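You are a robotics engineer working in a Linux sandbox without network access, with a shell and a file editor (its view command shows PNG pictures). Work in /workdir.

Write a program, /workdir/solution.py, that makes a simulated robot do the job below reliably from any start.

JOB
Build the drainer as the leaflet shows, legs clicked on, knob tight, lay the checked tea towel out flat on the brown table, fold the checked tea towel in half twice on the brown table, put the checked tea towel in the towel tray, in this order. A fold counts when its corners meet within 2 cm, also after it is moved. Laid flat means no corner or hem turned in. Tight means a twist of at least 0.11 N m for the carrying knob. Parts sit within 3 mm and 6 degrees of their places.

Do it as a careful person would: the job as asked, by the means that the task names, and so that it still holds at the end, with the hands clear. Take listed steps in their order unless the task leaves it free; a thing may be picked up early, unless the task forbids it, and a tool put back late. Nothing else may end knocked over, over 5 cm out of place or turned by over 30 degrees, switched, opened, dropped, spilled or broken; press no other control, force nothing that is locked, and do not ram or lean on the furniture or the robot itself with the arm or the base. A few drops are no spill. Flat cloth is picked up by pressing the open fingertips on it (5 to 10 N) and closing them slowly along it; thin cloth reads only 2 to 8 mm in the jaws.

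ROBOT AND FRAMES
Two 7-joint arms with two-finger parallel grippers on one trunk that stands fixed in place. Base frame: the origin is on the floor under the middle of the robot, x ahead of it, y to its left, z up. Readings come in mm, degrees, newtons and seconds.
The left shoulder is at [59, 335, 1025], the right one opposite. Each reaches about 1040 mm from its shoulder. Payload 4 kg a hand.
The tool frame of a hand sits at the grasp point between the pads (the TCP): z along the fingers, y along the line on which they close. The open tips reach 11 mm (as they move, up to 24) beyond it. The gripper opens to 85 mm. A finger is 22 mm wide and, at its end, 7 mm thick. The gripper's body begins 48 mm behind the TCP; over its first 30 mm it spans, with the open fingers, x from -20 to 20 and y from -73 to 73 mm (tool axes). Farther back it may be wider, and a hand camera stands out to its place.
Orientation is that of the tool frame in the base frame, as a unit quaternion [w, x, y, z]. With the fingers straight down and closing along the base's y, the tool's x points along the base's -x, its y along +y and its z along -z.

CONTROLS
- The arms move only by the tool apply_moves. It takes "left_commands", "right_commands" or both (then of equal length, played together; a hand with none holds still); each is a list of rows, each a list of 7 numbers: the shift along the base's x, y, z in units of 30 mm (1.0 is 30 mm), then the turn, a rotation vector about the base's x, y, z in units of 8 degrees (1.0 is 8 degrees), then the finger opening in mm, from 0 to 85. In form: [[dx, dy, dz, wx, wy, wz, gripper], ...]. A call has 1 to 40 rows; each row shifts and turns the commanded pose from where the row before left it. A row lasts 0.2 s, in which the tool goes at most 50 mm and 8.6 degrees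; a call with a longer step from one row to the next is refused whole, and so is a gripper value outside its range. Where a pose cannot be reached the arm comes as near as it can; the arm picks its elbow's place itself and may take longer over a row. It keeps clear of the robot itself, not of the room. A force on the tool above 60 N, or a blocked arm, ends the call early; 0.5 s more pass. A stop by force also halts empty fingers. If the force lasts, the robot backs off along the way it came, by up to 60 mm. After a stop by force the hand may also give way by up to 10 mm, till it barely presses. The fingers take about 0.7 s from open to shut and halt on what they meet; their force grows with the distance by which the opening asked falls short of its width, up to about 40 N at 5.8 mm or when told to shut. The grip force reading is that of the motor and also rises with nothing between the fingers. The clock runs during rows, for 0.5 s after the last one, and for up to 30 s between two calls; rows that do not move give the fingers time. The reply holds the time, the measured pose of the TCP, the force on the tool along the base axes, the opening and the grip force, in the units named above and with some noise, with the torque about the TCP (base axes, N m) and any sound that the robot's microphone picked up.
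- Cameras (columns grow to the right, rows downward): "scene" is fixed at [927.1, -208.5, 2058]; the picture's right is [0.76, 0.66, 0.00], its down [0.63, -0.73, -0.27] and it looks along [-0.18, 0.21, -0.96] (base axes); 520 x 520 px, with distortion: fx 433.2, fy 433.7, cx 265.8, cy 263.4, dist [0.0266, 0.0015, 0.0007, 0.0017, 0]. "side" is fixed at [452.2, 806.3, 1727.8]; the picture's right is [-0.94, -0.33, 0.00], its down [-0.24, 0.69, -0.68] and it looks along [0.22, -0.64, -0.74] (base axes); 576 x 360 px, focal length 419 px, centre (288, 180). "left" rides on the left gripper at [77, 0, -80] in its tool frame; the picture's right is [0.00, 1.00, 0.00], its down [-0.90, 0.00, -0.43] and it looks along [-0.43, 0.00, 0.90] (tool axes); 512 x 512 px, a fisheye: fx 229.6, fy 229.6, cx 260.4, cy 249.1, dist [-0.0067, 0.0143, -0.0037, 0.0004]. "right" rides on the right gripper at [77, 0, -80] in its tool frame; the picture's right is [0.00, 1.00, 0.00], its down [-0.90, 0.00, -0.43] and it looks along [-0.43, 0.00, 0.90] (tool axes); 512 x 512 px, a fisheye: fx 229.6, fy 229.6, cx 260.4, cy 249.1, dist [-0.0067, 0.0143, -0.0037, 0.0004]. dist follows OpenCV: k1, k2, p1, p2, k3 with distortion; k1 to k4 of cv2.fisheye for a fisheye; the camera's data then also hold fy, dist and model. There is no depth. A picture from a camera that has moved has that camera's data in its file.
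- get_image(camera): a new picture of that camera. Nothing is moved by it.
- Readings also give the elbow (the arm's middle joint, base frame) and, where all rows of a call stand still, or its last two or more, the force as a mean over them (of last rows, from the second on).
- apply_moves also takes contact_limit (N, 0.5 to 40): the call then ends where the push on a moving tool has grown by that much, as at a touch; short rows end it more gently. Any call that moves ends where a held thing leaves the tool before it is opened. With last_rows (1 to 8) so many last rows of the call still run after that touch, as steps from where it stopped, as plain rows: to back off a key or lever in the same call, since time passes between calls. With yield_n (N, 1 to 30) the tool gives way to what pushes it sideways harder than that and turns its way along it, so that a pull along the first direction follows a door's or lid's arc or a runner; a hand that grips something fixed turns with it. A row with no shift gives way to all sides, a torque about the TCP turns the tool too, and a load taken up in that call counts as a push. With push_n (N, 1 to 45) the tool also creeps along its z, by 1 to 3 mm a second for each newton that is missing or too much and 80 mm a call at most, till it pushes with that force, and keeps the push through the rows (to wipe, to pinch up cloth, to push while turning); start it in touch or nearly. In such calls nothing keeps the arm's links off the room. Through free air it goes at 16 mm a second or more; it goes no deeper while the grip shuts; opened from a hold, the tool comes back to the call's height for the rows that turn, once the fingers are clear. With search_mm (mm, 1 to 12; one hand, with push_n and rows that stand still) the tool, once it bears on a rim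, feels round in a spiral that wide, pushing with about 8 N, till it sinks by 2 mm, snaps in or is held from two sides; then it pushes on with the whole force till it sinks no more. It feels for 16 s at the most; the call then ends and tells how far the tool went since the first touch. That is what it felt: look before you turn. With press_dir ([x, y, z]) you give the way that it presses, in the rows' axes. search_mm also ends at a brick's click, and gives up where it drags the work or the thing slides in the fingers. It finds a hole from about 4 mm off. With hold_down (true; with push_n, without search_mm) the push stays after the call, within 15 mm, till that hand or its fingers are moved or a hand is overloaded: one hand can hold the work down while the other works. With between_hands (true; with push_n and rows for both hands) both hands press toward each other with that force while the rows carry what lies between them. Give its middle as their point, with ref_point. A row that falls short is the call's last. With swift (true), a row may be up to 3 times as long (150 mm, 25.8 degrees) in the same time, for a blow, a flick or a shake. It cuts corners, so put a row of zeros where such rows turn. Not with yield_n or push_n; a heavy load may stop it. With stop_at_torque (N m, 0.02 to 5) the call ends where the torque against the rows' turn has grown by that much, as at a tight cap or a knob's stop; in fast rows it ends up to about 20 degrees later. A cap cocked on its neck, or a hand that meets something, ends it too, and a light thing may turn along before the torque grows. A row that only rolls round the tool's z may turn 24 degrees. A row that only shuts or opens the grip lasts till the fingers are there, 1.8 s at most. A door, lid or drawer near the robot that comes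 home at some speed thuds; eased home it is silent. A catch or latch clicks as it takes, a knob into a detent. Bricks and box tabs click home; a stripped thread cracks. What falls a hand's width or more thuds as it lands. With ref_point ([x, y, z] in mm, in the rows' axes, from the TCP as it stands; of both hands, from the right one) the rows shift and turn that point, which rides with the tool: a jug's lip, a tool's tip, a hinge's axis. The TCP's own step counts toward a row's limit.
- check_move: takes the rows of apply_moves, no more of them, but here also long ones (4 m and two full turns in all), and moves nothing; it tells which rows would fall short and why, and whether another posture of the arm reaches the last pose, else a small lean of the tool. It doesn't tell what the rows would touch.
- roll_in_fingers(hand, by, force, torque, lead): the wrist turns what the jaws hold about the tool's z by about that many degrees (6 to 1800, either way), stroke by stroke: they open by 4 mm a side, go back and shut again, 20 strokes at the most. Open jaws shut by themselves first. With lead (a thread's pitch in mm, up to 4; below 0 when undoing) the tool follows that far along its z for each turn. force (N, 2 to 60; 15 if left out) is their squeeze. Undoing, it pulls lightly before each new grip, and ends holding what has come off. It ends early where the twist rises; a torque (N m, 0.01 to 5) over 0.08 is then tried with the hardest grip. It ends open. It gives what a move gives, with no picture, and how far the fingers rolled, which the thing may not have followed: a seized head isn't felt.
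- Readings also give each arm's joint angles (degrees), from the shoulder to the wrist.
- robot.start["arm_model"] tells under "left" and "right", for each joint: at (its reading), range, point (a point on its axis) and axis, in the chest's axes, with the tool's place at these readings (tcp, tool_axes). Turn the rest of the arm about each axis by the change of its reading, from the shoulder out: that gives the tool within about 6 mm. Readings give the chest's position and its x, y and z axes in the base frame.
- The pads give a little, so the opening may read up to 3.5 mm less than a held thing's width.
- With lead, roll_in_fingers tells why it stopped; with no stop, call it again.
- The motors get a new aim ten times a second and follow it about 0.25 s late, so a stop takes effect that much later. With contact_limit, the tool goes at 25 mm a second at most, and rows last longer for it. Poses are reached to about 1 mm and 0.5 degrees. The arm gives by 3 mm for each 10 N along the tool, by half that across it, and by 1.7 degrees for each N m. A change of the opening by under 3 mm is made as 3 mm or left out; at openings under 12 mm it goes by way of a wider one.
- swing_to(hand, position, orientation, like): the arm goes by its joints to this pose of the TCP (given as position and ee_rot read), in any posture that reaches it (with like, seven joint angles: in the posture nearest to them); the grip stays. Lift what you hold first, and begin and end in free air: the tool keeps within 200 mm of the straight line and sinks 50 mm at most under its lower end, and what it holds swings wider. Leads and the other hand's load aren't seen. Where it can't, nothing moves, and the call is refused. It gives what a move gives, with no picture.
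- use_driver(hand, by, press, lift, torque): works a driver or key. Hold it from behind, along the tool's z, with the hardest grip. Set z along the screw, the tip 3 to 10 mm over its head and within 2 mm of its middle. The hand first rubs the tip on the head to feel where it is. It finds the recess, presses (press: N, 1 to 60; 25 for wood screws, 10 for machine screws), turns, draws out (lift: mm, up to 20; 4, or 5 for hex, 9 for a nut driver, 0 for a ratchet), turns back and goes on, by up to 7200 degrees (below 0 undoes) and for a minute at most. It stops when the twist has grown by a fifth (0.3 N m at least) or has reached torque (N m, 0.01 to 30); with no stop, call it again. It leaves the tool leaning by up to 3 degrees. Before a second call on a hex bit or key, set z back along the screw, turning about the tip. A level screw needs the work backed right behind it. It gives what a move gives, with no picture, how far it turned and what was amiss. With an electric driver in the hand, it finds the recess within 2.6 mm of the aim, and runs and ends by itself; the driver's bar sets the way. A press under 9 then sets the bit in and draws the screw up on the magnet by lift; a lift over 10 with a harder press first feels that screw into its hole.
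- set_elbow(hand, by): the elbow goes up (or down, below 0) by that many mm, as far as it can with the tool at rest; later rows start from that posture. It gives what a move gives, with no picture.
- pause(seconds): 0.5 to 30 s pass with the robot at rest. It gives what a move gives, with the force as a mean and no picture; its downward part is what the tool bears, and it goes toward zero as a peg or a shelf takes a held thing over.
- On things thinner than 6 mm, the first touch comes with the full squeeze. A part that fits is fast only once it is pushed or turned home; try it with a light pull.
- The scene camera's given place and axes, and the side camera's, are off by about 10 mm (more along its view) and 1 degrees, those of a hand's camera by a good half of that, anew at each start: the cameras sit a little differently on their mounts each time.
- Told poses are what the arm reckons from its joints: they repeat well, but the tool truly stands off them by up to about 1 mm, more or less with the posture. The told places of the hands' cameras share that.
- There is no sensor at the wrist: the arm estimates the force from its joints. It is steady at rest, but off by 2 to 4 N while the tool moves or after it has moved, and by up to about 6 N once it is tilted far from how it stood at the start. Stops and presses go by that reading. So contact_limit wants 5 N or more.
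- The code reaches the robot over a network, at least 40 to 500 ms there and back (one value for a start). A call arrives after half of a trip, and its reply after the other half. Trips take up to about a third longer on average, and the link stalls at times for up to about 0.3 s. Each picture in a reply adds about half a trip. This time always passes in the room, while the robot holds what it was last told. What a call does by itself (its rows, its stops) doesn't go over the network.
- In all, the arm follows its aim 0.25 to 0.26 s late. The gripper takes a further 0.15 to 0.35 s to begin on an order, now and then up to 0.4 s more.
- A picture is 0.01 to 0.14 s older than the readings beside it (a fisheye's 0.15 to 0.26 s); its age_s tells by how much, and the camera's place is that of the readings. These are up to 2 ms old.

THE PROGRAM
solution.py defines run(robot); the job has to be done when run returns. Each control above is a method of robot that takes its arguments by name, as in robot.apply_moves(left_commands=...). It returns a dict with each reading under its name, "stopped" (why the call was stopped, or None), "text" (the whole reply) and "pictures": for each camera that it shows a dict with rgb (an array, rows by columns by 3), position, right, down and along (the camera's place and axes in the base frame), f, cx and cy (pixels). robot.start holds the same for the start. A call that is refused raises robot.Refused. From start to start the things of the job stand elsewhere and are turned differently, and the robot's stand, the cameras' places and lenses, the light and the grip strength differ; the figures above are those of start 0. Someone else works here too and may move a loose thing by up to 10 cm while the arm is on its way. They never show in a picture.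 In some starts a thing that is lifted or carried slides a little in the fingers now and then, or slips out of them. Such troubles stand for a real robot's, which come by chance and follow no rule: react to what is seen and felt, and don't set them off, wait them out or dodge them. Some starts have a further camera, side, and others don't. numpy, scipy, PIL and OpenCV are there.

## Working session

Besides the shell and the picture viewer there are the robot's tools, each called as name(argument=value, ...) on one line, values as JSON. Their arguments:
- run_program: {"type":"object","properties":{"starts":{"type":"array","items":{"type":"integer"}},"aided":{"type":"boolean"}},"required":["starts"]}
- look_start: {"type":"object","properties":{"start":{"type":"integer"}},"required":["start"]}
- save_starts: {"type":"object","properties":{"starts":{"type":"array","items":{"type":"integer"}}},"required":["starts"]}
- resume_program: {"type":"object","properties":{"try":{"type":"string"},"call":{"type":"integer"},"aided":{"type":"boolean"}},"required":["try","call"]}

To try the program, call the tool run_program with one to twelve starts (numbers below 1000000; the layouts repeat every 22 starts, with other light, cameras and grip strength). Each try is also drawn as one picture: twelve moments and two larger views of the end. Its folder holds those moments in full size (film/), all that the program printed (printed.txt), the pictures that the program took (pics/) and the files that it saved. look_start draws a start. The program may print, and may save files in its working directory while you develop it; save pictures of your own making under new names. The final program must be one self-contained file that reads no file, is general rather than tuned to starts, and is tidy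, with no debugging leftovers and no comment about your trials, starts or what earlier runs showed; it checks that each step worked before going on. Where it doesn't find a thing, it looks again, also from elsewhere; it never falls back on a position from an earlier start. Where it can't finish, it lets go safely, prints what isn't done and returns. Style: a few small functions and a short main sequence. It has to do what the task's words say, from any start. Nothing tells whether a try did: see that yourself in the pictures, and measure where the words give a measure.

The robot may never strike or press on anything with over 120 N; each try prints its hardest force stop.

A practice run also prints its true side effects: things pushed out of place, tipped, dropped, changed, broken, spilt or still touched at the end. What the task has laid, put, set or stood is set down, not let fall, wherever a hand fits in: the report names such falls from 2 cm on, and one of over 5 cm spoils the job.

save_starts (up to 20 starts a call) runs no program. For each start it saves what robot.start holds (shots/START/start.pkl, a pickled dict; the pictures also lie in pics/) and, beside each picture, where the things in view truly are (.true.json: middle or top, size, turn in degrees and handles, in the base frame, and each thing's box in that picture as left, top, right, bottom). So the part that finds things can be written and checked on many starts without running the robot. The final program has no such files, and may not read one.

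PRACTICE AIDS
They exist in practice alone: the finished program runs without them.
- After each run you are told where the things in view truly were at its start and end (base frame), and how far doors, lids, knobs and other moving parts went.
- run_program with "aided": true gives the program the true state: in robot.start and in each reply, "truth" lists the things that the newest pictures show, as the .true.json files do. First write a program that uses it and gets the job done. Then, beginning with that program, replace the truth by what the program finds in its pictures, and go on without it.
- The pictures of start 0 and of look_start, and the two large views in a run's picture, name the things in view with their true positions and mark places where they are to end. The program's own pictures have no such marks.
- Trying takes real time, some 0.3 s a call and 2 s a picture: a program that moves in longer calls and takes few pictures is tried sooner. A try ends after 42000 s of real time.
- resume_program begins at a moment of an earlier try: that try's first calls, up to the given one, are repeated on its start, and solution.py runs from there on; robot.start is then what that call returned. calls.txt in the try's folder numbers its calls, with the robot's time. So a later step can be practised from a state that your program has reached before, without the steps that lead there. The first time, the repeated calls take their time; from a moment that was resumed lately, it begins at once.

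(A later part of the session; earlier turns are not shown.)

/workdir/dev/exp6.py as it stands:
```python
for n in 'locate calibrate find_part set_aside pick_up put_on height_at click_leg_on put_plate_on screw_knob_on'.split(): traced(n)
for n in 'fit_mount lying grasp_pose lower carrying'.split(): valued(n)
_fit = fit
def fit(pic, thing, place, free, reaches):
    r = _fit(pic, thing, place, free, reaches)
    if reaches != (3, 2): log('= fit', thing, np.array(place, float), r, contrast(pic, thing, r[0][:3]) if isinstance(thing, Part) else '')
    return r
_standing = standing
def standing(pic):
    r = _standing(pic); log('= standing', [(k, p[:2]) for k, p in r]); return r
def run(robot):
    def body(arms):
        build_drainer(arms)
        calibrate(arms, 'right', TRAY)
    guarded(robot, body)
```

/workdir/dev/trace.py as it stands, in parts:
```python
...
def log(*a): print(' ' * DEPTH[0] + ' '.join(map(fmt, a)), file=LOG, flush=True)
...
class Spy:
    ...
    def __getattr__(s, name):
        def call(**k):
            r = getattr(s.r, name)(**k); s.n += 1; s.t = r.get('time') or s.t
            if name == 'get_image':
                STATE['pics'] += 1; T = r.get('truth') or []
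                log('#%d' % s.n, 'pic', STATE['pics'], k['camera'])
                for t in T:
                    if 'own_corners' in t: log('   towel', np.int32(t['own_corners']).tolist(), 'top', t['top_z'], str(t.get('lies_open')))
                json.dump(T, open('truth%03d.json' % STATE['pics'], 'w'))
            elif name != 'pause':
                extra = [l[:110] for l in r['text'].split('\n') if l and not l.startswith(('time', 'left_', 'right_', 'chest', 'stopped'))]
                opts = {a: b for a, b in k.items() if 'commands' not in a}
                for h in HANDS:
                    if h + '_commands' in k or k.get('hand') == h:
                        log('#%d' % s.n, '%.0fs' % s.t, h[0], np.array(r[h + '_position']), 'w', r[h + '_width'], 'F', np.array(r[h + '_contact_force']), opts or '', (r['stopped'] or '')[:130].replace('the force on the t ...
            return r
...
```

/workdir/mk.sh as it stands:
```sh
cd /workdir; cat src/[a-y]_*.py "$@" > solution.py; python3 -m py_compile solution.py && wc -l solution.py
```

run_program(starts=[100,101,102,103,104,105,106,107,108,109,110,111], aided=true)

```text
start 100: the program ran to its end; ended at 773 s after 345 calls; force stops 0; side effects: none; picture: runs/020_start100/film.png
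truly, at the start (base frame, mm): drainer base middle [621.0, 352.0, 754.0], turned -89.0 degrees; hole plate middle [807.0, 352.0, 755.0], turned -84.0 degrees; cutlery cup middle [720.0, 103.0, 789.0], turned -55.0 degrees; cutlery cup middle [658.0, 212.0, 789.0], turned -84.0 degrees; cutlery cup middle [717.0, -66.0, 789.0], turned -104.0 degrees; cutlery cup middle [625.0, 50.0, 789.0], turned -80.0 degrees; marker ring middle [630.0, -129.0, 744.0], turned -56.0 degrees; drainer leg middle [592.0, 149.0, 773.0], turned -93.0 degrees; drainer leg middle [532.0, 180.0, 773.0], turned -97.0 degrees; drainer leg middle [685.0, 6.0, 773.0], turned -93.0 degrees; drainer leg middle [570.0, 63.0, 773.0], turned -104.0 degrees; carrying knob middle [552.0, 20.0, 773.0], turned -97.0 degrees; checked tea towel middle [820.0, -42.0, 759.0], its own corners [[788.0, -34.0, 741.0], [814.0, -189.0, 741.0], [760.0, 1.0, 767.0], [782.0, 147.0, 746.0]], 17% lying open; brown table top [810.0, -10.0, 740.0], turned -90.0 degrees; towel tray top [695.0, -420.0, 744.0], turned -90.0 degrees; towel tray middle [695.0, -420.0, 755.0], turned -90.0 degrees
truly, at the end (base frame, mm): drainer base middle [620.0, 349.0, 754.0], turned -87.0 degrees; hole plate middle [620.0, 349.0, 828.0], turned -86.0 degrees; cutlery cup middle [657.0, 318.0, 797.0], turned -86.0 degrees; cutlery cup middle [653.0, 384.0, 797.0], turned -25.0 degrees; cutlery cup middle [589.0, 312.0, 797.0], turned -53.0 degrees; cutlery cup middle [584.0, 380.0, 797.0], turned -115.0 degrees; marker ring middle [619.0, 349.0, 823.0], turned -71.0 degrees; drainer leg middle [691.0, 285.0, 789.0], turned -109.0 degrees; drainer leg middle [683.0, 421.0, 789.0], turned -115.0 degrees; drainer leg middle [548.0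, 413.0, 789.0], turned -109.0 degrees; drainer leg middle [556.0, 277.0, 789.0], turned -114.0 degrees; carrying knob middle [620.0, 349.0, 865.0], turned -108.0 degrees; checked tea towel middle [820.0, -42.0, 759.0], its own corners [[788.0, -34.0, 741.0], [814.0, -189.0, 741.0], [760.0, 1.0, 767.0], [782.0, 147.0, 746.0]], 17% lying open; brown table top [810.0, -10.0, 740.0], turned -90.0 degrees; towel tray top [695.0, -420.0, 744.0], turned -90.0 degrees; towel tray middle [695.0, -420.0, 755.0], turned -90.0 degrees
t 771.9

start 101: the program ran to its end; ended at 651 s after 320 calls; force stops 0; side effects: none; picture: runs/020_start101/film.png
truly, at the start (base frame, mm): drainer base middle [627.0, 373.0, 754.0], turned -88.0 degrees; hole plate middle [812.0, 411.0, 755.0], turned -88.0 degrees; cutlery cup middle [665.0, 212.0, 789.0], turned -103.0 degrees; cutlery cup middle [706.0, 61.0, 789.0], turned -90.0 degrees; cutlery cup middle [641.0, 129.0, 789.0], turned -89.0 degrees; cutlery cup middle [641.0, -75.0, 789.0], turned -112.0 degrees; marker ring middle [627.0, -177.0, 744.0], turned -88.0 degrees; drainer leg middle [589.0, 203.0, 773.0], turned -67.0 degrees; drainer leg middle [535.0, 244.0, 773.0], turned -79.0 degrees; drainer leg middle [602.0, 256.0, 773.0], turned -75.0 degrees; drainer leg middle [681.0, -2.0, 773.0], turned -75.0 degrees; carrying knob middle [561.0, 27.0, 773.0], turned -101.0 degrees; checked tea towel middle [820.0, -42.0, 759.0], its own corners [[788.0, -34.0, 741.0], [814.0, -189.0, 741.0], [760.0, 1.0, 767.0], [782.0, 147.0, 746.0]], 17% lying open; brown table top [810.0, -10.0, 740.0], turned -90.0 degrees; towel tray top [695.0, -420.0, 744.0], turned -90.0 degrees
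truly, at the end (base frame, mm): drainer base middle [627.0, 372.0, 754.0], turned -88.0 degrees; hole plate middle [627.0, 372.0, 828.0], turned -88.0 degrees; cutlery cup middle [660.0, 407.0, 797.0], turned -44.0 degrees; cutlery cup middle [593.0, 403.0, 797.0], turned -125.0 degrees; cutlery cup middle [662.0, 338.0, 797.0], turned -122.0 degrees; cutlery cup middle [621.0, 152.0, 766.0], turned 168.0 degrees; marker ring middle [627.0, 372.0, 823.0], turned -54.0 degrees; drainer leg middle [557.0, 438.0, 789.0], turned -81.0 degrees; drainer leg middle [697.0, 307.0, 789.0], turned -128.0 degrees; drainer leg middle [693.0, 443.0, 789.0], turned -95.0 degrees; drainer leg middle [561.0, 302.0, 789.0], turned -91.0 degrees; carrying knob middle [627.0, 372.0, 865.0], turned -117.0 degrees; checked tea towel middle [820.0, -42.0, 759.0], its own corners [[788.0, -34.0, 741.0], [814.0, -189.0, 741.0], [760.0, 1.0, 767.0], [782.0, 147.0, 746.0]], 17% lying open; brown table top [810.0, -10.0, 740.0], turned -90.0 degrees; towel tray top [695.0, -420.0, 744.0], turned -90.0 degrees; towel tray middle [695.0, -420.0, 755.0], turned -90.0 degrees
UNFINISHED no cup is to be found standing on the table
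t 650.4

start 102: the program ran to its end; ended at 233 s after 157 calls; force stops 0; side effects: none; picture: runs/020_start102/film.png
truly, at the start (base frame, mm): drainer base middle [608.0, 363.0, 754.0], turned -80.0 degrees; hole plate middle [816.0, 372.0, 755.0], turned -90.0 degrees; cutlery cup middle [722.0, 223.0, 789.0], turned -89.0 degrees; cutlery cup middle [707.0, 136.0, 789.0], turned -73.0 degrees; cutlery cup middle [687.0, 25.0, 789.0], turned -70.0 degrees; cutlery cup middle [683.0, -106.0, 789.0], turned -94.0 degrees; marker ring middle [617.0, -59.0, 744.0], turned -113.0 degrees; drainer leg middle [594.0, 210.0, 773.0], turned -68.0 degrees; drainer leg middle [540.0, 233.0, 773.0], turned -60.0 degrees; drainer leg middle [655.0, 239.0, 773.0], turned -88.0 degrees; drainer leg middle [579.0, 43.0, 773.0], turned -126.0 degrees; carrying knob middle [612.0, 95.0, 773.0], turned -74.0 degrees; checked tea towel middle [820.0, -42.0, 759.0], its own corners [[788.0, -34.0, 741.0], [814.0, -189.0, 741.0], [760.0, 1.0, 767.0], [782.0, 147.0, 746.0]], 17% lying open; brown table top [810.0, -10.0, 740.0], turned -90.0 degrees; towel tray top [695.0, -420.0, 744.0], turned -90.0 degrees; towel tray middle [695.0, -420.0, 755.0], turned -90.0 degrees
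truly, at the end (base frame, mm): drainer base middle [608.0, 363.0, 754.0], turned -80.0 degrees; hole plate middle [609.0, 363.0, 828.0], turned -80.0 degrees; cutlery cup middle [722.0, 223.0, 789.0], turned -89.0 degrees; cutlery cup middle [707.0, 136.0, 789.0], turned -73.0 degrees; cutlery cup middle [687.0, 25.0, 789.0], turned -70.0 degrees; cutlery cup middle [683.0, -106.0, 789.0], turned -94.0 degrees; marker ring middle [617.0, -59.0, 744.0], turned -113.0 degrees; drainer leg middle [529.0, 418.0, 789.0], turned -75.0 degrees; drainer leg middle [687.0, 308.0, 789.0], turned -126.0 degrees; drainer leg middle [663.0, 442.0, 789.0], turned -99.0 degrees; drainer leg middle [553.0, 284.0, 789.0], turned -139.0 degrees; carrying knob middle [612.0, 95.0, 773.0], turned -74.0 degrees; checked tea towel middle [820.0, -42.0, 759.0], its own corners [[788.0, -34.0, 741.0], [814.0, -189.0, 741.0], [760.0, 1.0, 767.0], [782.0, 147.0, 746.0]], 17% lying open; brown table top [810.0, -10.0, 740.0], turned -90.0 degrees; towel tray top [695.0, -420.0, 744.0], turned -90.0 degrees; towel tray middle [695.0, -420.0, 755.0], turned -90.0 degrees
UNFINISHED the plate is not to be found
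t 232.3

start 103: the program ran to its end; ended at 787 s after 381 calls; force stops 0; side effects: none; picture: runs/020_start103/film.png
truly, at the start (base frame, mm): drainer base middle [622.0, 400.0, 754.0], turned -83.0 degrees; hole plate middle [812.0, 355.0, 755.0], turned -89.0 degrees; cutlery cup middle [753.0, 220.0, 789.0], turned -86.0 degrees; cutlery cup middle [673.0, 115.0, 789.0], turned -123.0 degrees; cutlery cup middle [675.0, 31.0, 789.0], turned -109.0 degrees; cutlery cup middle [716.0, -141.0, 789.0], turned -71.0 degrees; marker ring middle [565.0, -116.0, 744.0], turned -69.0 degrees; drainer leg middle [662.0, 246.0, 773.0], turned -60.0 degrees; drainer leg middle [607.0, 260.0, 773.0], turned -106.0 degrees; drainer leg middle [605.0, 80.0, 773.0], turned -72.0 degrees; drainer leg middle [615.0, -20.0, 773.0], turned -66.0 degrees; carrying knob middle [634.0, -72.0, 773.0], turned -110.0 degrees; checked tea towel middle [820.0, -42.0, 759.0], its own corners [[788.0, -34.0, 741.0], [814.0, -189.0, 741.0], [760.0, 1.0, 767.0], [782.0, 147.0, 746.0]], 17% lying open; brown table top [810.0, -10.0, 740.0], turned -90.0 degrees; towel tray top [695.0, -420.0, 744.0], turned -90.0 degrees; towel tray middle [695.0, -420.0, 755.0], turned -90.0 degrees
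truly, at the end (base frame, mm): drainer base middle [622.0, 400.0, 754.0], turned -83.0 degrees; hole plate middle [622.0, 400.0, 828.0], turned -83.0 degrees; cutlery cup middle [652.0, 438.0, 797.0], turned -21.0 degrees; cutlery cup middle [660.0, 372.0, 797.0], turned -151.0 degrees; cutlery cup middle [585.0, 430.0, 797.0], turned -137.0 degrees; cutlery cup middle [594.0, 364.0, 797.0], turned -6.0 degrees; marker ring middle [622.0, 400.0, 823.0], turned -82.0 degrees; drainer leg middle [697.0, 341.0, 789.0], turned -76.0 degrees; drainer leg middle [682.0, 476.0, 789.0], turned -122.0 degrees; drainer leg middle [546.0, 460.0, 789.0], turned -81.0 degrees; drainer leg middle [562.0, 325.0, 789.0], turned -106.0 degrees; carrying knob middle [622.0, 400.0, 865.0], turned -117.0 degrees; checked tea towel middle [820.0, -42.0, 759.0], its own corners [[788.0, -34.0, 741.0], [814.0, -189.0, 741.0], [760.0, 1.0, 767.0], [782.0, 147.0, 746.0]], 17% lying open; brown table top [810.0, -10.0, 740.0], turned -90.0 degrees; towel tray top [695.0, -420.0, 744.0], turned -90.0 degrees; towel tray middle [695.0, -420.0, 755.0], turned -90.0 degrees
t 786.4

start 104: the program ran to its end; ended at 255 s after 175 calls; force stops 0; side effects: none; picture: runs/020_start104/film.png
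truly, at the start (base frame, mm): drainer base middle [618.0, 418.0, 754.0], turned -100.0 degrees; hole plate middle [812.0, 379.0, 755.0], turned -93.0 degrees; cutlery cup middle [708.0, 165.0, 789.0], turned -66.0 degrees; cutlery cup middle [624.0, 180.0, 789.0], turned -95.0 degrees; cutlery cup middle [624.0, 37.0, 789.0], turned -106.0 degrees; cutlery cup middle [652.0, -111.0, 789.0], turned -68.0 degrees; marker ring middle [553.0, -57.0, 744.0], turned -89.0 degrees; drainer leg middle [594.0, 123.0, 773.0], turned -83.0 degrees; drainer leg middle [590.0, 245.0, 773.0], turned -76.0 degrees; drainer leg middle [523.0, 144.0, 773.0], turned -80.0 degrees; drainer leg middle [532.0, 74.0, 773.0], turned -98.0 degrees; carrying knob middle [558.0, 16.0, 773.0], turned -76.0 degrees; checked tea towel middle [820.0, -42.0, 759.0], its own corners [[788.0, -34.0, 741.0], [814.0, -189.0, 741.0], [760.0, 1.0, 767.0], [782.0, 147.0, 746.0]], 17% lying open; brown table top [810.0, -10.0, 740.0], turned -90.0 degrees; towel tray top [695.0, -420.0, 744.0], turned -90.0 degrees; towel tray middle [695.0, -420.0, 755.0], turned -90.0 degrees
truly, at the end (base frame, mm): drainer base middle [618.0, 418.0, 754.0], turned -100.0 degrees; hole plate middle [619.0, 418.0, 828.0], turned -100.0 degrees; cutlery cup middle [708.0, 165.0, 789.0], turned -66.0 degrees; cutlery cup middle [624.0, 180.0, 789.0], turned -95.0 degrees; cutlery cup middle [624.0, 37.0, 789.0], turned -106.0 degrees; cutlery cup middle [652.0, -111.0, 789.0], turned -68.0 degrees; marker ring middle [553.0, -57.0, 744.0], turned -89.0 degrees; drainer leg middle [673.0, 339.0, 789.0], turned 178.0 degrees; drainer leg middle [697.0, 472.0, 789.0], turned -87.0 degrees; drainer leg middle [539.0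, 363.0, 789.0], turned -108.0 degrees; drainer leg middle [564.0, 497.0, 789.0], turned -129.0 degrees; carrying knob middle [558.0, 16.0, 773.0], turned -76.0 degrees; checked tea towel middle [820.0, -42.0, 759.0], its own corners [[788.0, -34.0, 741.0], [814.0, -189.0, 741.0], [760.0, 1.0, 767.0], [782.0, 147.0, 746.0]], 17% lying open; brown table top [810.0, -10.0, 740.0], turned -90.0 degrees; towel tray top [695.0, -420.0, 744.0], turned -90.0 degrees; towel tray middle [695.0, -420.0, 755.0], turned -90.0 degrees
UNFINISHED no ring is to be found standing on the table
t 254.2

start 105: the program ran to its end; ended at 712 s after 355 calls; force stops 0; side effects: none; picture: runs/020_start105/film.png
truly, at the start (base frame, mm): drainer base middle [616.0, 348.0, 754.0], turned -99.0 degrees; hole plate middle [813.0, 370.0, 755.0], turned -88.0 degrees; cutlery cup middle [681.0, 200.0, 789.0], turned -96.0 degrees; cutlery cup middle [615.0, 127.0, 789.0], turned -84.0 degrees; cutlery cup middle [682.0, 32.0, 789.0], turned -79.0 degrees; cutlery cup middle [714.0, -74.0, 789.0], turned -123.0 degrees; marker ring middle [563.0, 63.0, 744.0], turned -90.0 degrees; drainer leg middle [597.0, 193.0, 773.0], turned -89.0 degrees; drainer leg middle [560.0, 169.0, 773.0], turned -78.0 degrees; drainer leg middle [546.0, 133.0, 773.0], turned -98.0 degrees; drainer leg middle [682.0, 94.0, 773.0], turned -118.0 degrees; carrying knob middle [566.0, 7.0, 773.0], turned -108.0 degrees; checked tea towel middle [820.0, -42.0, 759.0], its own corners [[788.0, -34.0, 741.0], [814.0, -189.0, 741.0], [760.0, 1.0, 767.0], [782.0, 147.0, 746.0]], 17% lying open; brown table top [810.0, -10.0, 740.0], turned -90.0 degrees; towel tray top [695.0, -420.0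, 744.0], turned -90.0 degrees; towel tray middle [695.0, -420.0, 755.0], turned -90.0 degrees
truly, at the end (base frame, mm): drainer base middle [615.0, 348.0, 754.0], turned -100.0 degrees; hole plate middle [615.0, 348.0, 828.0], turned -100.0 degrees; cutlery cup middle [655.0, 374.0, 797.0], turned -38.0 degrees; cutlery cup middle [644.0, 308.0, 797.0], turned -126.0 degrees; cutlery cup middle [588.0, 386.0, 797.0], turned -126.0 degrees; cutlery cup middle [576.0, 318.0, 797.0], turned -73.0 degrees; marker ring middle [615.0, 348.0, 823.0], turned -40.0 degrees; drainer leg middle [693.0, 403.0, 789.0], turned -84.0 degrees; drainer leg middle [670.0, 269.0, 789.0], turned -50.0 degrees; drainer leg middle [559.0, 426.0, 789.0], turned -125.0 degrees; drainer leg middle [536.0, 292.0, 789.0], turned -97.0 degrees; carrying knob middle [615.0, 348.0, 865.0], turned -135.0 degrees; checked tea towel middle [820.0, -42.0, 759.0], its own corners [[788.0, -34.0, 741.0], [814.0, -189.0, 741.0], [760.0, 1.0, 767.0], [782.0, 147.0, 746.0]], 17% lying open; brown table top [810.0, -10.0, 740.0], turned -90.0 degrees; towel tray top [695.0, -420.0, 744.0], turned -90.0 degrees; towel tray middle [695.0, -420.0, 755.0], turned -90.0 degrees
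t 711.9

start 106: the program ran to its end; ended at 665 s after 342 calls; force stops 0; side effects: none; picture: runs/020_start106/film.png
truly, at the start (base frame, mm): drainer base middle [614.0, 362.0, 754.0], turned -96.0 degrees; hole plate middle [810.0, 387.0, 755.0], turned -88.0 degrees; cutlery cup middle [711.0, 114.0, 789.0], turned -94.0 degrees; cutlery cup middle [609.0, 108.0, 789.0], turned -87.0 degrees; cutlery cup middle [622.0, 37.0, 789.0], turned -87.0 degrees; cutlery cup middle [714.0, -56.0, 789.0], turned -65.0 degrees; marker ring middle [623.0, -82.0, 744.0], turned -111.0 degrees; drainer leg middle [615.0, 206.0, 773.0], turned -115.0 degrees; drainer leg middle [533.0, 189.0, 773.0], turned -129.0 degrees; drainer leg middle [613.0, 167.0, 773.0], turned -99.0 degrees; drainer leg middle [684.0, 54.0, 773.0], turned -73.0 degrees; carrying knob middle [553.0, 23.0, 773.0], turned -90.0 degrees; checked tea towel middle [820.0, -42.0, 759.0], its own corners [[788.0, -34.0, 741.0], [814.0, -189.0, 741.0], [760.0, 1.0, 767.0], [782.0, 147.0, 746.0]], 17% lying open; brown table top [810.0, -10.0, 740.0], turned -90.0 degrees; towel tray top [695.0, -420.0, 744.0], turned -90.0 degrees; towel tray middle [695.0, -420.0, 755.0], turned -90.0 degrees
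truly, at the end (base frame, mm): drainer base middle [614.0, 363.0, 754.0], turned -96.0 degrees; hole plate middle [614.0, 363.0, 828.0], turned -96.0 degrees; cutlery cup middle [652.0, 393.0, 797.0], turned -47.0 degrees; cutlery cup middle [646.0, 325.0, 797.0], turned -105.0 degrees; cutlery cup middle [584.0, 401.0, 797.0], turned -129.0 degrees; cutlery cup middle [577.0, 334.0, 797.0], turned -17.0 degrees; marker ring middle [615.0, 363.0, 823.0], turned -141.0 degrees; drainer leg middle [689.0, 423.0, 789.0], turned -92.0 degrees; drainer leg middle [675.0, 288.0, 789.0], turned -159.0 degrees; drainer leg middle [553.0, 437.0, 789.0], turned -59.0 degrees; drainer leg middle [539.0, 302.0, 789.0], turned -94.0 degrees; carrying knob middle [614.0, 363.0, 865.0], turned -122.0 degrees; checked tea towel middle [820.0, -42.0, 759.0], its own corners [[788.0, -34.0, 741.0], [814.0, -189.0, 741.0], [760.0, 1.0, 767.0], [782.0, 147.0, 746.0]], 17% lying open; brown table top [810.0, -10.0, 740.0], turned -90.0 degrees; towel tray top [695.0, -420.0, 744.0], turned -90.0 degrees; towel tray middle [695.0, -420.0, 755.0], turned -90.0 degrees
t 664.3

start 107: the program ran to its end; ended at 257 s after 180 calls; force stops 0; side effects: none; picture: runs/020_start107/film.png
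truly, at the start (base frame, mm): drainer base middle [614.0, 406.0, 754.0], turned -84.0 degrees; hole plate middle [817.0, 376.0, 755.0], turned -84.0 degrees; cutlery cup middle [711.0, 206.0, 789.0], turned -69.0 degrees; cutlery cup middle [636.0, 123.0, 789.0], turned -75.0 degrees; cutlery cup middle [713.0, 98.0, 789.0], turned -90.0 degrees; cutlery cup middle [653.0, -121.0, 789.0], turned -111.0 degrees; marker ring middle [596.0, -49.0, 744.0], turned -72.0 degrees; drainer leg middle [593.0, 234.0, 773.0], turned -121.0 degrees; drainer leg middle [530.0, 199.0, 773.0], turned -105.0 degrees; drainer leg middle [565.0, 168.0, 773.0], turned -104.0 degrees; drainer leg middle [681.0, -3.0, 773.0], turned -67.0 degrees; carrying knob middle [599.0, 10.0, 773.0], turned -84.0 degrees; checked tea towel middle [820.0, -42.0, 759.0], its own corners [[788.0, -34.0, 741.0], [814.0, -189.0, 741.0], [760.0, 1.0, 767.0], [782.0, 147.0, 746.0]], 17% lying open; brown table top [810.0, -10.0, 740.0], turned -90.0 degrees; towel tray top [695.0, -420.0, 744.0], turned -90.0 degrees; towel tray middle [695.0, -420.0, 755.0], turned -90.0 degrees
truly, at the end (base frame, mm): drainer base middle [612.0, 403.0, 754.0], turned -84.0 degrees; hole plate middle [611.0, 403.0, 828.0], turned -83.0 degrees; cutlery cup middle [711.0, 206.0, 789.0], turned -69.0 degrees; cutlery cup middle [636.0, 123.0, 789.0], turned -75.0 degrees; cutlery cup middle [713.0, 98.0, 789.0], turned -90.0 degrees; cutlery cup middle [653.0, -121.0, 789.0], turned -111.0 degrees; marker ring middle [596.0, -49.0, 744.0], turned -72.0 degrees; drainer leg middle [672.0, 479.0, 789.0], turned -132.0 degrees; drainer leg middle [687.0, 343.0, 789.0], turned -123.0 degrees; drainer leg middle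 [537.0, 463.0, 789.0], turned -121.0 degrees; drainer leg middle [552.0, 328.0, 789.0], turned -80.0 degrees; carrying knob middle [599.0, 10.0, 773.0], turned -84.0 degrees; checked tea towel middle [820.0, -42.0, 759.0], its own corners [[788.0, -34.0, 741.0], [814.0, -189.0, 741.0], [760.0, 1.0, 767.0], [782.0, 147.0, 746.0]], 17% lying open; brown table top [810.0, -10.0, 740.0], turned -90.0 degrees; towel tray top [695.0, -420.0, 744.0], turned -90.0 degrees; towel tray middle [695.0, -420.0, 755.0], turned -90.0 degrees
UNFINISHED the plate is not to be found
t 256.4

start 108: the program ran to its end; ended at 228 s after 153 calls; force stops 0; side effects: none; picture: runs/020_start108/film.png
truly, at the start (base frame, mm): drainer base middle [614.0, 421.0, 754.0], turned -99.0 degrees; hole plate middle [818.0, 348.0, 755.0], turned -89.0 degrees; cutlery cup middle [723.0, 211.0, 789.0], turned -71.0 degrees; cutlery cup middle [662.0, 120.0, 789.0], turned -81.0 degrees; cutlery cup middle [706.0, -39.0, 789.0], turned -99.0 degrees; cutlery cup middle [678.0, 44.0, 789.0], turned -92.0 degrees; marker ring middle [633.0, -123.0, 744.0], turned -87.0 degrees; drainer leg middle [632.0, 192.0, 773.0], turned -120.0 degrees; drainer leg middle [627.0, 274.0, 773.0], turned -62.0 degrees; drainer leg middle [589.0, 228.0, 773.0], turned -81.0 degrees; drainer leg middle [602.0, 147.0, 773.0], turned -100.0 degrees; carrying knob middle [615.0, -35.0, 773.0], turned -97.0 degrees; checked tea towel middle [820.0, -42.0, 759.0], its own corners [[788.0, -34.0, 741.0], [814.0, -189.0, 741.0], [760.0, 1.0, 767.0], [782.0, 147.0, 746.0]], 17% lying open; brown table top [810.0, -10.0, 740.0], turned -90.0 degrees; towel tray top [695.0, -420.0, 744.0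], turned -90.0 degrees; towel tray middle [695.0, -420.0, 755.0], turned -90.0 degrees
truly, at the end (base frame, mm): drainer base middle [611.0, 415.0, 754.0], turned -96.0 degrees; hole plate middle [611.0, 415.0, 828.0], turned -96.0 degrees; cutlery cup middle [723.0, 211.0, 789.0], turned -71.0 degrees; cutlery cup middle [662.0, 120.0, 789.0], turned -81.0 degrees; cutlery cup middle [706.0, -39.0, 789.0], turned -99.0 degrees; cutlery cup middle [678.0, 44.0, 789.0], turned -92.0 degrees; marker ring middle [633.0, -123.0, 744.0], turned -87.0 degrees; drainer leg middle [551.0, 490.0, 789.0], turned -140.0 degrees; drainer leg middle [686.0, 475.0, 789.0], turned -93.0 degrees; drainer leg middle [670.0, 340.0, 789.0], turned -107.0 degrees; drainer leg middle [535.0, 355.0, 789.0], turned -133.0 degrees; carrying knob middle [615.0, -35.0, 773.0], turned -97.0 degrees; checked tea towel middle [820.0, -42.0, 759.0], its own corners [[788.0, -34.0, 741.0], [814.0, -189.0, 741.0], [760.0, 1.0, 767.0], [782.0, 147.0, 746.0]], 17% lying open; brown table top [810.0, -10.0, 740.0], turned -90.0 degrees; towel tray top [695.0, -420.0, 744.0], turned -90.0 degrees; towel tray middle [695.0, -420.0, 755.0], turned -90.0 degrees
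UNFINISHED the plate is not to be found
t 227.4

start 109: the program ran to its end; ended at 252 s after 173 calls; force stops 0; side effects: none; picture: runs/020_start109/film.png
truly, at the start (base frame, mm): drainer base middle [614.0, 411.0, 754.0], turned -75.0 degrees; hole plate middle [811.0, 269.0, 755.0], turned -91.0 degrees; cutlery cup middle [655.0, 260.0, 789.0], turned -101.0 degrees; cutlery cup middle [705.0, 33.0, 789.0], turned -97.0 degrees; cutlery cup middle [671.0, 124.0, 789.0], turned -90.0 degrees; cutlery cup middle [620.0, 52.0, 789.0], turned -99.0 degrees; marker ring middle [580.0, -81.0, 744.0], turned -88.0 degrees; drainer leg middle [566.0, 243.0, 773.0], turned -120.0 degrees; drainer leg middle [549.0, 164.0, 773.0], turned -54.0 degrees; drainer leg middle [546.0, 15.0, 773.0], turned -93.0 degrees; drainer leg middle [668.0, -34.0, 773.0], turned -96.0 degrees; carrying knob middle [639.0, -95.0, 773.0], turned -59.0 degrees; checked tea towel middle [820.0, -42.0, 759.0], its own corners [[788.0, -34.0, 741.0], [814.0, -189.0, 741.0], [760.0, 1.0, 767.0], [782.0, 147.0, 746.0]], 17% lying open; brown table top [810.0, -10.0, 740.0], turned -90.0 degrees; towel tray top [695.0, -420.0, 744.0], turned -90.0 degrees
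truly, at the end (base frame, mm): drainer base middle [614.0, 411.0, 754.0], turned -75.0 degrees; hole plate middle [614.0, 411.0, 828.0], turned -75.0 degrees; cutlery cup middle [655.0, 260.0, 789.0], turned -101.0 degrees; cutlery cup middle [705.0, 33.0, 789.0], turned -97.0 degrees; cutlery cup middle [671.0, 124.0, 789.0], turned -90.0 degrees; cutlery cup middle [620.0, 52.0, 789.0], turned -99.0 degrees; marker ring middle [580.0, -81.0, 744.0], turned -88.0 degrees; drainer leg middle [662.0, 494.0, 789.0], turned -123.0 degrees; drainer leg middle [697.0, 362.0, 789.0], turned -59.0 degrees; drainer leg middle [531.0, 459.0, 789.0], turned -94.0 degrees; drainer leg middle [565.0, 328.0, 789.0], turned -96.0 degrees; carrying knob middle [639.0, -95.0, 773.0], turned -59.0 degrees; checked tea towel middle [820.0, -42.0, 759.0], its own corners [[788.0, -34.0, 741.0], [814.0, -189.0, 741.0], [760.0, 1.0, 767.0], [782.0, 147.0, 746.0]], 17% lying open; brown table top [810.0, -10.0, 740.0], turned -90.0 degrees; towel tray top [695.0, -420.0, 744.0], turned -90.0 degrees; towel tray middle [695.0, -420.0, 755.0], turned -90.0 degrees
UNFINISHED the plate is not to be found
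t 251.1

start 110: the program ran to its end; ended at 224 s after 151 calls; force stops 0; side effects: none; picture: runs/020_start110/film.png
truly, at the start (base frame, mm): drainer base middle [610.0, 358.0, 754.0], turned -99.0 degrees; hole plate middle [809.0, 374.0, 755.0], turned -88.0 degrees; cutlery cup middle [725.0, 188.0, 789.0], turned -90.0 degrees; cutlery cup middle [617.0, 175.0, 789.0], turned -103.0 degrees; cutlery cup middle [708.0, 84.0, 789.0], turned -92.0 degrees; cutlery cup middle [652.0, -84.0, 789.0], turned -70.0 degrees; marker ring middle [548.0, -72.0, 744.0], turned -97.0 degrees; drainer leg middle [673.0, 219.0, 773.0], turned -83.0 degrees; drainer leg middle [605.0, 56.0, 773.0], turned -85.0 degrees; drainer leg middle [572.0, 240.0, 773.0], turned -87.0 degrees; drainer leg middle [644.0, 44.0, 773.0], turned -126.0 degrees; carrying knob middle [608.0, -14.0, 773.0], turned -75.0 degrees; checked tea towel middle [820.0, -42.0, 759.0], its own corners [[788.0, -34.0, 741.0], [814.0, -189.0, 741.0], [760.0, 1.0, 767.0], [782.0, 147.0, 746.0]], 17% lying open; brown table top [810.0, -10.0, 740.0], turned -90.0 degrees; towel tray top [695.0, -420.0, 744.0], turned -90.0 degrees; towel tray middle [695.0, -420.0, 755.0], turned -90.0 degrees
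truly, at the end (base frame, mm): drainer base middle [610.0, 358.0, 754.0], turned -99.0 degrees; hole plate middle [610.0, 358.0, 828.0], turned -99.0 degrees; cutlery cup middle [725.0, 188.0, 789.0], turned -90.0 degrees; cutlery cup middle [617.0, 175.0, 789.0], turned -103.0 degrees; cutlery cup middle [708.0, 84.0, 789.0], turned -92.0 degrees; cutlery cup middle [652.0, -84.0, 789.0], turned -70.0 degrees; marker ring middle [548.0, -72.0, 744.0], turned -97.0 degrees; drainer leg middle [666.0, 280.0, 789.0], turned -121.0 degrees; drainer leg middle [554.0, 437.0, 789.0], turned -118.0 degrees; drainer leg middle [688.0, 415.0, 789.0], turned -115.0 degrees; drainer leg middle [531.0, 302.0, 789.0], turned -160.0 degrees; carrying knob middle [608.0, -14.0, 773.0], turned -75.0 degrees; checked tea towel middle [820.0, -42.0, 759.0], its own corners [[788.0, -34.0, 741.0], [814.0, -189.0, 741.0], [760.0, 1.0, 767.0], [782.0, 147.0, 746.0]], 17% lying open; brown table top [810.0, -10.0, 740.0], turned -90.0 degrees; towel tray top [695.0, -420.0, 744.0], turned -90.0 degrees; towel tray middle [695.0, -420.0, 755.0], turned -90.0 degrees
UNFINISHED the plate is not to be found
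t 223.2

start 111: the program ran to its end; ended at 708 s after 347 calls; force stops 0; side effects: none; picture: runs/020_start111/film.png
truly, at the start (base frame, mm): drainer base middle [622.0, 393.0, 754.0], turned -91.0 degrees; hole plate middle [807.0, 372.0, 755.0], turned -90.0 degrees; cutlery cup middle [752.0, 180.0, 789.0], turned -85.0 degrees; cutlery cup middle [640.0, 173.0, 789.0], turned -123.0 degrees; cutlery cup middle [665.0, 57.0, 789.0], turned -62.0 degrees; cutlery cup middle [656.0, -100.0, 789.0], turned -93.0 degrees; marker ring middle [584.0, -109.0, 744.0], turned -90.0 degrees; drainer leg middle [557.0, 236.0, 773.0], turned -95.0 degrees; drainer leg middle [523.0, 221.0, 773.0], turned -88.0 degrees; drainer leg middle [634.0, 268.0, 773.0], turned -105.0 degrees; drainer leg middle [660.0, -17.0, 773.0], turned -55.0 degrees; carrying knob middle [597.0, 55.0, 773.0], turned -92.0 degrees; checked tea towel middle [820.0, -42.0, 759.0], its own corners [[788.0, -34.0, 741.0], [814.0, -189.0, 741.0], [760.0, 1.0, 767.0], [782.0, 147.0, 746.0]], 17% lying open; brown table top [810.0, -10.0, 740.0], turned -90.0 degrees; towel tray top [695.0, -420.0, 744.0], turned -90.0 degrees; towel tray middle [695.0, -420.0, 755.0], turned -90.0 degrees
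truly, at the end (base frame, mm): drainer base middle [622.0, 393.0, 754.0], turned -91.0 degrees; hole plate middle [622.0, 393.0, 828.0], turned -91.0 degrees; cutlery cup middle [656.0, 359.0, 797.0], turned -121.0 degrees; cutlery cup middle [656.0, 427.0, 797.0], turned -74.0 degrees; cutlery cup middle [590.0, 428.0, 797.0], turned -93.0 degrees; cutlery cup middle [588.0, 359.0, 797.0], turned -34.0 degrees; marker ring middle [622.0, 393.0, 823.0], turned -115.0 degrees; drainer leg middle [689.0, 324.0, 789.0], turned -127.0 degrees; drainer leg middle [556.0, 462.0, 789.0], turned -106.0 degrees; drainer leg middle [691.0, 460.0, 789.0], turned -100.0 degrees; drainer leg middle [553.0, 326.0, 789.0], turned -73.0 degrees; carrying knob middle [622.0, 393.0, 865.0], turned -114.0 degrees; checked tea towel middle [820.0, -42.0, 759.0], its own corners [[788.0, -34.0, 741.0], [814.0, -189.0, 741.0], [760.0, 1.0, 767.0], [782.0, 147.0, 746.0]], 17% lying open; brown table top [810.0, -10.0, 740.0], turned -90.0 degrees; towel tray top [695.0, -420.0, 744.0], turned -90.0 degrees; towel tray middle [695.0, -420.0, 755.0], turned -90.0 degrees
t 707.5
```

```bash
cd /workdir
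ls -la --time-style=full-iso runs/020_start100/solution.py runs/020_start100/log.txt | cut -c30-; sed -n 1,62p runs/020_start100/log.txt | cut -c1-210
```

```text
1 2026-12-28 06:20:58.230926531 +0000 runs/020_start100/log.txt
0 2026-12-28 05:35:50.888513898 +0000 runs/020_start100/solution.py
#1 2s r [499.1,-480.4,1023.5] w 85.10 F [0.2,-0.2,0.6]   (right joints allow a turn about the tool's z of: [360.0, -70.0])
> calibrate  left base 
 > locate  left base {heading:-135.00}
  #2 4s l [695.3,384.8,1008.4] w 85.10 F [0.2,0.2,-1.0]   (left joints allow a turn about the tool's z of: [50.0, -320.0])
  #4 pic 1 left
     towel ((788,-34,741),(814,-189,741),(760,1,767),(782,147,746)) top 797.00 0.17
  = lying [621.6,348.8,756.0,0.9,0.0,0.0]
  = fit base [621.6,348.8,756.0,0.9,0.0,0.0] ([621.7,349.2,756.0,1.0,0.0,0.0],1.00) 
 < locate [621.7,349.2,756.0,1.0,0.0,0.0]
 #5 8s l [714.5,442.7,893.6] w 85.10 F [0.1,0.4,-0.3]   (left joints allow a turn about the tool's z of: [50.0, -330.0])
 #7 pic 2 left
    towel ((788,-34,741),(814,-189,741),(760,1,767),(782,147,746)) top 797.00 0.17
 #8 14s l [605.7,365.1,1004.2] w 85.10 F [-0.2,0.1,-0.2]   (left joints allow a turn about the tool's z of: [160.0, -240.0])
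 #10 pic 3 left
    towel ((788,-34,741),(814,-189,741),(760,1,767),(782,147,746)) top 797.00 0.17
 #11 21s l [713.6,256.4,1004.2] w 85.10 F [0.7,-0.2,-0.2]   (left joints allow a turn about the tool's z of: [330.0, -40.0])
 #13 pic 4 left
    towel ((788,-34,741),(814,-189,741),(760,1,767),(782,147,746)) top 797.00 0.17
 #14 26s l [528.7,256.4,893.9] w 85.10 F [0.5,0.7,0.2]   (left joints allow a turn about the tool's z of: [280.0, -180.0])
 #16 pic 5 left
    towel ((788,-34,741),(814,-189,741),(760,1,767),(782,147,746)) top 797.00 0.17
 = fit_mount ([-0.3,-3.0,13.6,0.2,0.6,0.0],0.93)
< calibrate [621.7,349.2,756.0,1.0,0.0,0.0]
> click_leg_on  [621.7,349.2,756.0,1.0,0.0,0.0] (68,68,0) 
 > put_on  leg base [621.7,349.2,756.0,1.0,0.0,0.0] (68,68,0) 12 45 
  > pick_up  leg [621.7,349.2,756.0,1.0,0.0,0.0] 
   > find_part  leg [621.7,349.2,756.0,1.0,0.0,0.0] 
    #17 31s l [547.1,192.2,957.7] w 85.10 F [0.4,1.0,0.6]   (left joints allow a turn about the tool's z of: [220.0, -220.0])
    #19 pic 6 left
       towel ((788,-34,741),(814,-189,741),(760,1,767),(782,147,746)) top 797.00 0.17
    = standing ((cup,[720.4,102.4]),(cup,[658.8,211.1]),(cup,[626.3,49.2]),(knob,[553.6,19.0]),(leg,[533.0,178.9]),(leg,[593.3,147.8]),(leg,[688.4,-0.4]))
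    #20 35s l [459.7,203.9,938.6] w 85.10 F [-0.5,0.6,-0.3]   (left joints allow a turn about the tool's z of: [240.0, -240.0])
    #22 pic 7 left
       towel ((788,-34,741),(814,-189,741),(760,1,767),(782,147,746)) top 797.00 0.17
    = standing ((cup,[657.8,210.9]),(knob,[553.0,18.3]),(leg,[533.0,179.1]),(leg,[593.7,147.6]),(leg,[571.0,60.9]))
   < find_part ([533.0,179.1,740.0,0.0,0.0,0.0],<92>)
   = grasp_pose [533.0,179.1,776.0,171.8,0.0,-0.0]
   #23 39s l [533.1,179.2,860.1] w 31.70 F [-0.2,-0.3,1.3]   (left joints allow a turn about the tool's z of: [240.0, -210.0])
   #25 pic 8 left
      towel ((788,-34,741),(814,-189,741),(760,1,767),(782,147,746)) top 797.00 0.17
   = fit leg [533.0,179.1,740.0,0.0,0.0,0.0] ([531.4,179.0,740.0,0.0,0.0,0.0],0.77) 0.39
   #26 43s l [533.0,179.8,799.7] w 31.70 F [0.5,0.4,0.2]   (left joints allow a turn about the tool's z of: [240.0, -210.0])
   #27 45s l [533.2,179.7,800.7] w 16.10 F [0.6,0.5,0.5]   (left joints allow a turn about the tool's z of: [240.0, -210.0])
   #28 47s l [533.2,179.5,910.2] w 16.10 F [-0.9,0.6,0.4]   (left joints allow a turn about the tool's z of: [230.0, -210.0])
  < pick_up <92>
  > locate  left base [621.7,349.2,756.0,1.0,0.0,0.0] 951.00 -28.98 
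   #29 49s l [555.1,386.9,974.8] w 16.10 F [0.9,-0.3,0.3]   (left joints allow a turn about the tool's z of: [190.0, -260.0])
   #31 pic 9 left
      towel ((788,-34,741),(814,-189,741),(760,1,767),(782,147,746)) top 797.00 0.17
   = lying [622.3,348.6,756.0,1.1,0.0,0.0]
   = fit base [622.3,348.6,756.0,1.1,0.0,0.0] ([622.4,351.9,756.0,1.3,0.0,0.0],1.00) 
  < locate [622.4,351.9,756.0,1.3,0.0,0.0]
  #32 53s l [690.2,422.1,838.5] w 16.10 F [-0.3,-0.8,-0.3]   (left joints allow a turn about the tool's z of: [160.0, -230.0])
  #33 55s l [689.4,421.3,826.9] w 16.10 F [-0.3,-1.4,1.1] {contact_limit:7} stopped in row 6 (left hand): TOUCH's line (left joints allow a turn about the tool's z of: [170.0, -230.0])
  = lower 10.90
  #34 60s l [688.5,421.6,816.1] w 16.10 F [0.0,-0.7,3.4] {push_n:45,search_mm:4} stopped in row 10 (left hand): it sank and bears again, or is held from two sides; the commanded pose is now the measured one (le
 #35 62s l [689.3,422.1,815.4] w 32.30 F [-0.3,-1.6,0.6]   (left joints allow a turn about the tool's z of: [170.0, -230.0])
 #36 63s l [689.1,422.0,873.8] w 32.30 F [-0.1,0.3,-0.9]   (left joints allow a turn about the tool's z of: [160.0, -230.0])
> click_leg_on  [622.4,351.9,756.0,1.3,0.0,0.0] (68,-68,0) 
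 > put_on  leg base [622.4,351.9,756.0,1.3,0.0,0.0] (68,-68,0) 12 45 
  > pick_up  leg [622.4,351.9,756.0,1.3,0.0,0.0] 
   > find_part  leg [622.4,351.9,756.0,1.3,0.0,0.0] 
```

```bash
cd /workdir; for s in 102 107; do echo == $s; grep -n "put_plate_on" runs/020_start$s/log.txt | head -1; tail -42 runs/020_start$s/log.txt | cut -c1-190 | grep -v "towel\|pic " | head -18; done; ls runs/020_start102/pics | tail -3
```

```text
== 102
168:> put_plate_on  [608.5,362.7,756.0,9.7,0.0,0.0] 
  = lying None
  #128 198s l [568.6,356.2,1008.4] w 35.90 F [-2.6,-1.3,0.4]   (left joints allow a turn about the tool's z of: [200.0, -200.0])
  = lying None
  #131 202s l [707.2,356.5,1007.7] w 35.90 F [-1.6,-0.9,-1.0]   (left joints allow a turn about the tool's z of: [170.0, -200.0])
  = lying [626.3,368.4,818.0,9.9,0.0,0.0]
  #134 205s l [553.4,395.0,938.8] w 35.90 F [-0.4,-0.7,-0.3]   (left joints allow a turn about the tool's z of: [200.0, -250.0])
  = lying None
  #137 209s l [568.3,156.8,1009.1] w 35.90 F [-1.5,0.4,1.0]   (left joints allow a turn about the tool's z of: [210.0, -180.0])
  = lying None
  #140 212s l [705.9,157.3,1007.8] w 35.90 F [-1.6,-1.5,0.9]   (left joints allow a turn about the tool's z of: [180.0, -180.0])
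  = lying None
  #143 217s l [607.8,506.7,1009.7] w 35.90 F [-0.9,0.4,1.0]   (left joints allow a turn about the tool's z of: [170.0, -220.0])
  = lying [609.5,365.1,818.0,10.0,0.0,0.0]
  #146 220s l [537.4,391.7,938.7] w 35.90 F [-1.3,0.8,0.5]   (left joints allow a turn about the tool's z of: [200.0, -260.0])
  = lying None
  #149 223s l [487.2,326.4,1008.9] w 35.90 F [-1.2,0.3,-0.6]   (left joints allow a turn about the tool's z of: [210.0, -190.0])
  = lying [609.0,363.2,818.0,9.8,0.0,0.0]
  #152 226s l [536.9,389.9,938.3] w 35.90 F [-1.5,-0.2,-1.6]   (left joints allow a turn about the tool's z of: [200.0, -260.0])
== 107
197:> put_plate_on  [615.3,406.2,756.0,5.7,0.0,0.0] 
  = lying None
  #151 222s l [568.7,361.6,1008.5] w 35.70 F [0.6,0.9,0.8]   (left joints allow a turn about the tool's z of: [190.0, -210.0])
  = lying None
  #154 225s l [709.1,361.7,1008.4] w 35.70 F [0.4,-0.9,0.4]   (left joints allow a turn about the tool's z of: [160.0, -200.0])
  = lying [635.0,405.4,818.0,6.2,0.0,0.0]
  #157 229s l [565.9,435.9,938.1] w 35.70 F [0.8,-0.2,-0.5]   (left joints allow a turn about the tool's z of: [180.0, -250.0])
  = lying None
  #160 233s l [569.3,161.5,1009.2] w 35.70 F [-0.2,-0.6,-0.9]   (left joints allow a turn about the tool's z of: [210.0, -190.0])
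  = lying None
  #163 236s l [708.2,162.2,1008.5] w 35.70 F [0.1,-1.1,1.3]   (left joints allow a turn about the tool's z of: [180.0, -190.0])
  = lying None
  #166 241s l [609.9,509.7,1009.0] w 35.70 F [1.3,0.4,-0.5]   (left joints allow a turn about the tool's z of: [160.0, -230.0])
  = lying [611.0,408.2,818.0,6.5,0.0,0.0]
  #169 244s l [541.2,439.8,938.5] w 35.70 F [0.2,0.1,-0.2]   (left joints allow a turn about the tool's z of: [190.0, -260.0])
  = lying None
  #172 247s l [489.5,330.9,1008.2] w 35.70 F [0.2,0.4,0.3]   (left joints allow a turn about the tool's z of: [210.0, -200.0])
  = lying [613.0,401.8,818.0,6.3,0.0,0.0]
  #175 251s l [542.6,431.6,939.6] w 35.70 F [0.0,0.8,0.0]   (left joints allow a turn about the tool's z of: [190.0, -260.0])
184_left.png
188_left.json
188_left.png
```

```bash
cd /workdir; sed -i "s/'chest', 'stopped'))\]/'chest', 'stopped', '(left joints', '(right joints'))]/; s/if 'own_corners' in t: log/if 'own_corners' in t and STATE.get('cloth'): log/" dev/trace.py; cat > lg.sh <<'E'
# lg.sh RUN START [from] [to]
grep -v "^ *towel ((788\| pic [0-9]" /workdir/runs/$1_start$2/log.txt | sed -E "s/\((left|right) joints allow[^)]*\)?//; s/\((left|right) j[^)]*$//; s/stopped in row [0-9]+ \((left|right) hand\)://; s/; the commanded pose is now the measured one//; s/,0.0,0.0\]/]/g; s/\.0([],])/\1/g; s/ +$//"
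E
ls runs/020_start102/pics | head -8 | tr '\n' ' '; for s in 102 107 108 109 110; do grep -A3 "> locate  left plate \[" runs/020_start$s/log.txt | grep " pic " | head -1; done; sh lg.sh 020 101 | tail -52 | cut -c1-170 | head -36;  sh lg.sh 020 104 | tail -17 | cut -c1-170|head -8
```

```text
000_left.json 000_left.png 000_right.json 000_right.png 000_scene.json 000_scene.png 000_side.json 000_side.png   #124 pic 28 left
  #147 pic 33 left
  #126 pic 28 left
  #140 pic 31 left
  #124 pic 28 left
  #270 574s l [544.3,184.3,951.3] w 51.50 F [-1,-0.4,-0.3]
 < pick_up <56>
 > locate  left plate [626,370.6,818,2.3] 993.00 -42.73
  #271 576s l [569.5,424.1,1017.8] w 51.50 F [-0.3,-1.1,-0.8]
  = lying [626,370.6,818,2.3]
  = fit plate [626,370.6,818,2.3] ([626.1,370.7,818,2.2],0.90)
 < locate [626.1,370.7,818,2.2]
 #274 579s l [590.9,402.8,929.7] w 51.50 F [0.6,-0.8,-0.1]
 #275 584s l [591,403.1,850.1] w 51.50 F [-0.7,-0.3,0.6] {contact_limit:7}  TOUCH's lin
 = lower 2.10
#276 585s l [591.1,403.1,850] w 62.40 F [-0.5,-0.3,0.1]
#277 587s l [590.4,403.9,939.7] w 62.40 F [-0.5,-0.3,-0.7]
> put_on  cup plate [626.1,370.7,818,2.2] (-34,-34,-72) 72 8
 > pick_up  cup [626.1,370.7,818,2.2]
  > find_part  cup [626.1,370.7,818,2.2]
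   #278 588s l [546.2,191.7,959.2] w 62.40 F [-0.4,-0.5,-0.3]
   = standing ((cup,[639.7,-75.5]),(cup,[588.4,412.5]),(cup,[660.6,417.1]),(knob,[622.9,427.7]),(leg,[564.4,290.2]),(leg,[570.3,359.6]),(leg,[555.3,308.8]),(leg,[701.4,31
   #281 592s l [576.8,-31.4,938.9] w 62.40 F [0.1,0.3,-0.8]
   = standing ((cup,[639,-75.8]))
  < find_part ([639,-75.8,740,0],<52>)
  = grasp_pose [640.4,-76.1,818,164.7,7.7,-2.1]
  #284 596s l [636.8,-75.5,891.7] w 68.30 F [-0.7,-0.2,-1.9]
  = fit cup [639,-75.8,740,0] ([640,-76.1,740,0],0.74) 0.92
  #287 599s l [636.9,-75,842.2] w 68.30 F [-0.7,-1.7,-0.6]
  #288 601s l [637.2,-75.4,842.1] w 51.50 F [-0.2,-0.7,-1.3]
  #289 603s l [637,-75,952] w 51.50 F [-0.4,-1.3,-2.6]
  > set_aside  cup [640.4,-76.1,818,164.7,7.7,-2.1] <52>
   #290 604s l [567.9,113.8,952.3] w 36.40 F [-0.2,-1.6,-0.8]   the held thing left the tool
   #291 613s l [542.7,185.5,833.8] w 0.00 F [0.4,-0.3,-0.6] {contact_limit:7}
   = lower -9.39
   #292 615s l [542.4,186.3,833.9] w 68.90 F [0.1,-1.1,0]
   #293 616s l [543,186,875.7] w 68.90 F [0.1,0.5,-1.8]
  > find_part  cup [626.1,370.7,818,2.2]
   #294 617s l [546.9,191.6,959.8] w 68.90 F [-0.9,-0.4,0.3]
   = standing ((cup,[588.2,414]),(cup,[660,416.6]),(knob,[625.9,417.2]),(leg,[564.4,289.4]),(leg,[573.2,362.2]),(leg,[555.1,309.3]),(leg,[700.8,314.1]))
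   #297 621s l [556.2,2.6,959.4] w 68.90 F [-0.1,-0.4,-0.8]
   #152 225s l [555.9,2.7,958.7] w 35.50 F [0.3,0.9,0.1]
   = standing ((cup,[707.9,163.9]),(cup,[624.9,179.3]),(cup,[623.9,36.9]),(cup,[651.8,-111.7]),(knob,[558.7,15]),(knob,[563.7,-275.6]),(leg,[550,-310.7]))
   #155 229s l [658.6,98.7,958.5] w 35.50 F [-1.5,-0.9,0.1]
   = standing ((cup,[707.7,164.1]),(cup,[651.7,-111.9]),(cup,[623.7,37]),(cup,[625,179.1]),(knob,[558.9,15.6]),(ring,[552.2,-57.4]))
   #158 232s l [492.2,-10.2,939] w 35.50 F [-0.6,0.4,-0.8]
   = standing ((cup,[624.5,179.2]),(cup,[624,36.7]),(cup,[708.2,163.7]),(cup,[651.2,-112.1]),(knob,[557.3,14]))
   #161 236s l [481.9,106.4,959.3] w 35.50 F [-0.7,1.5,-0.7]
   = standing ((cup,[624.2,178.8]),(cup,[623.6,36.7]),(cup,[707.9,163.5]),(knob,[557.3,15.3]))
```

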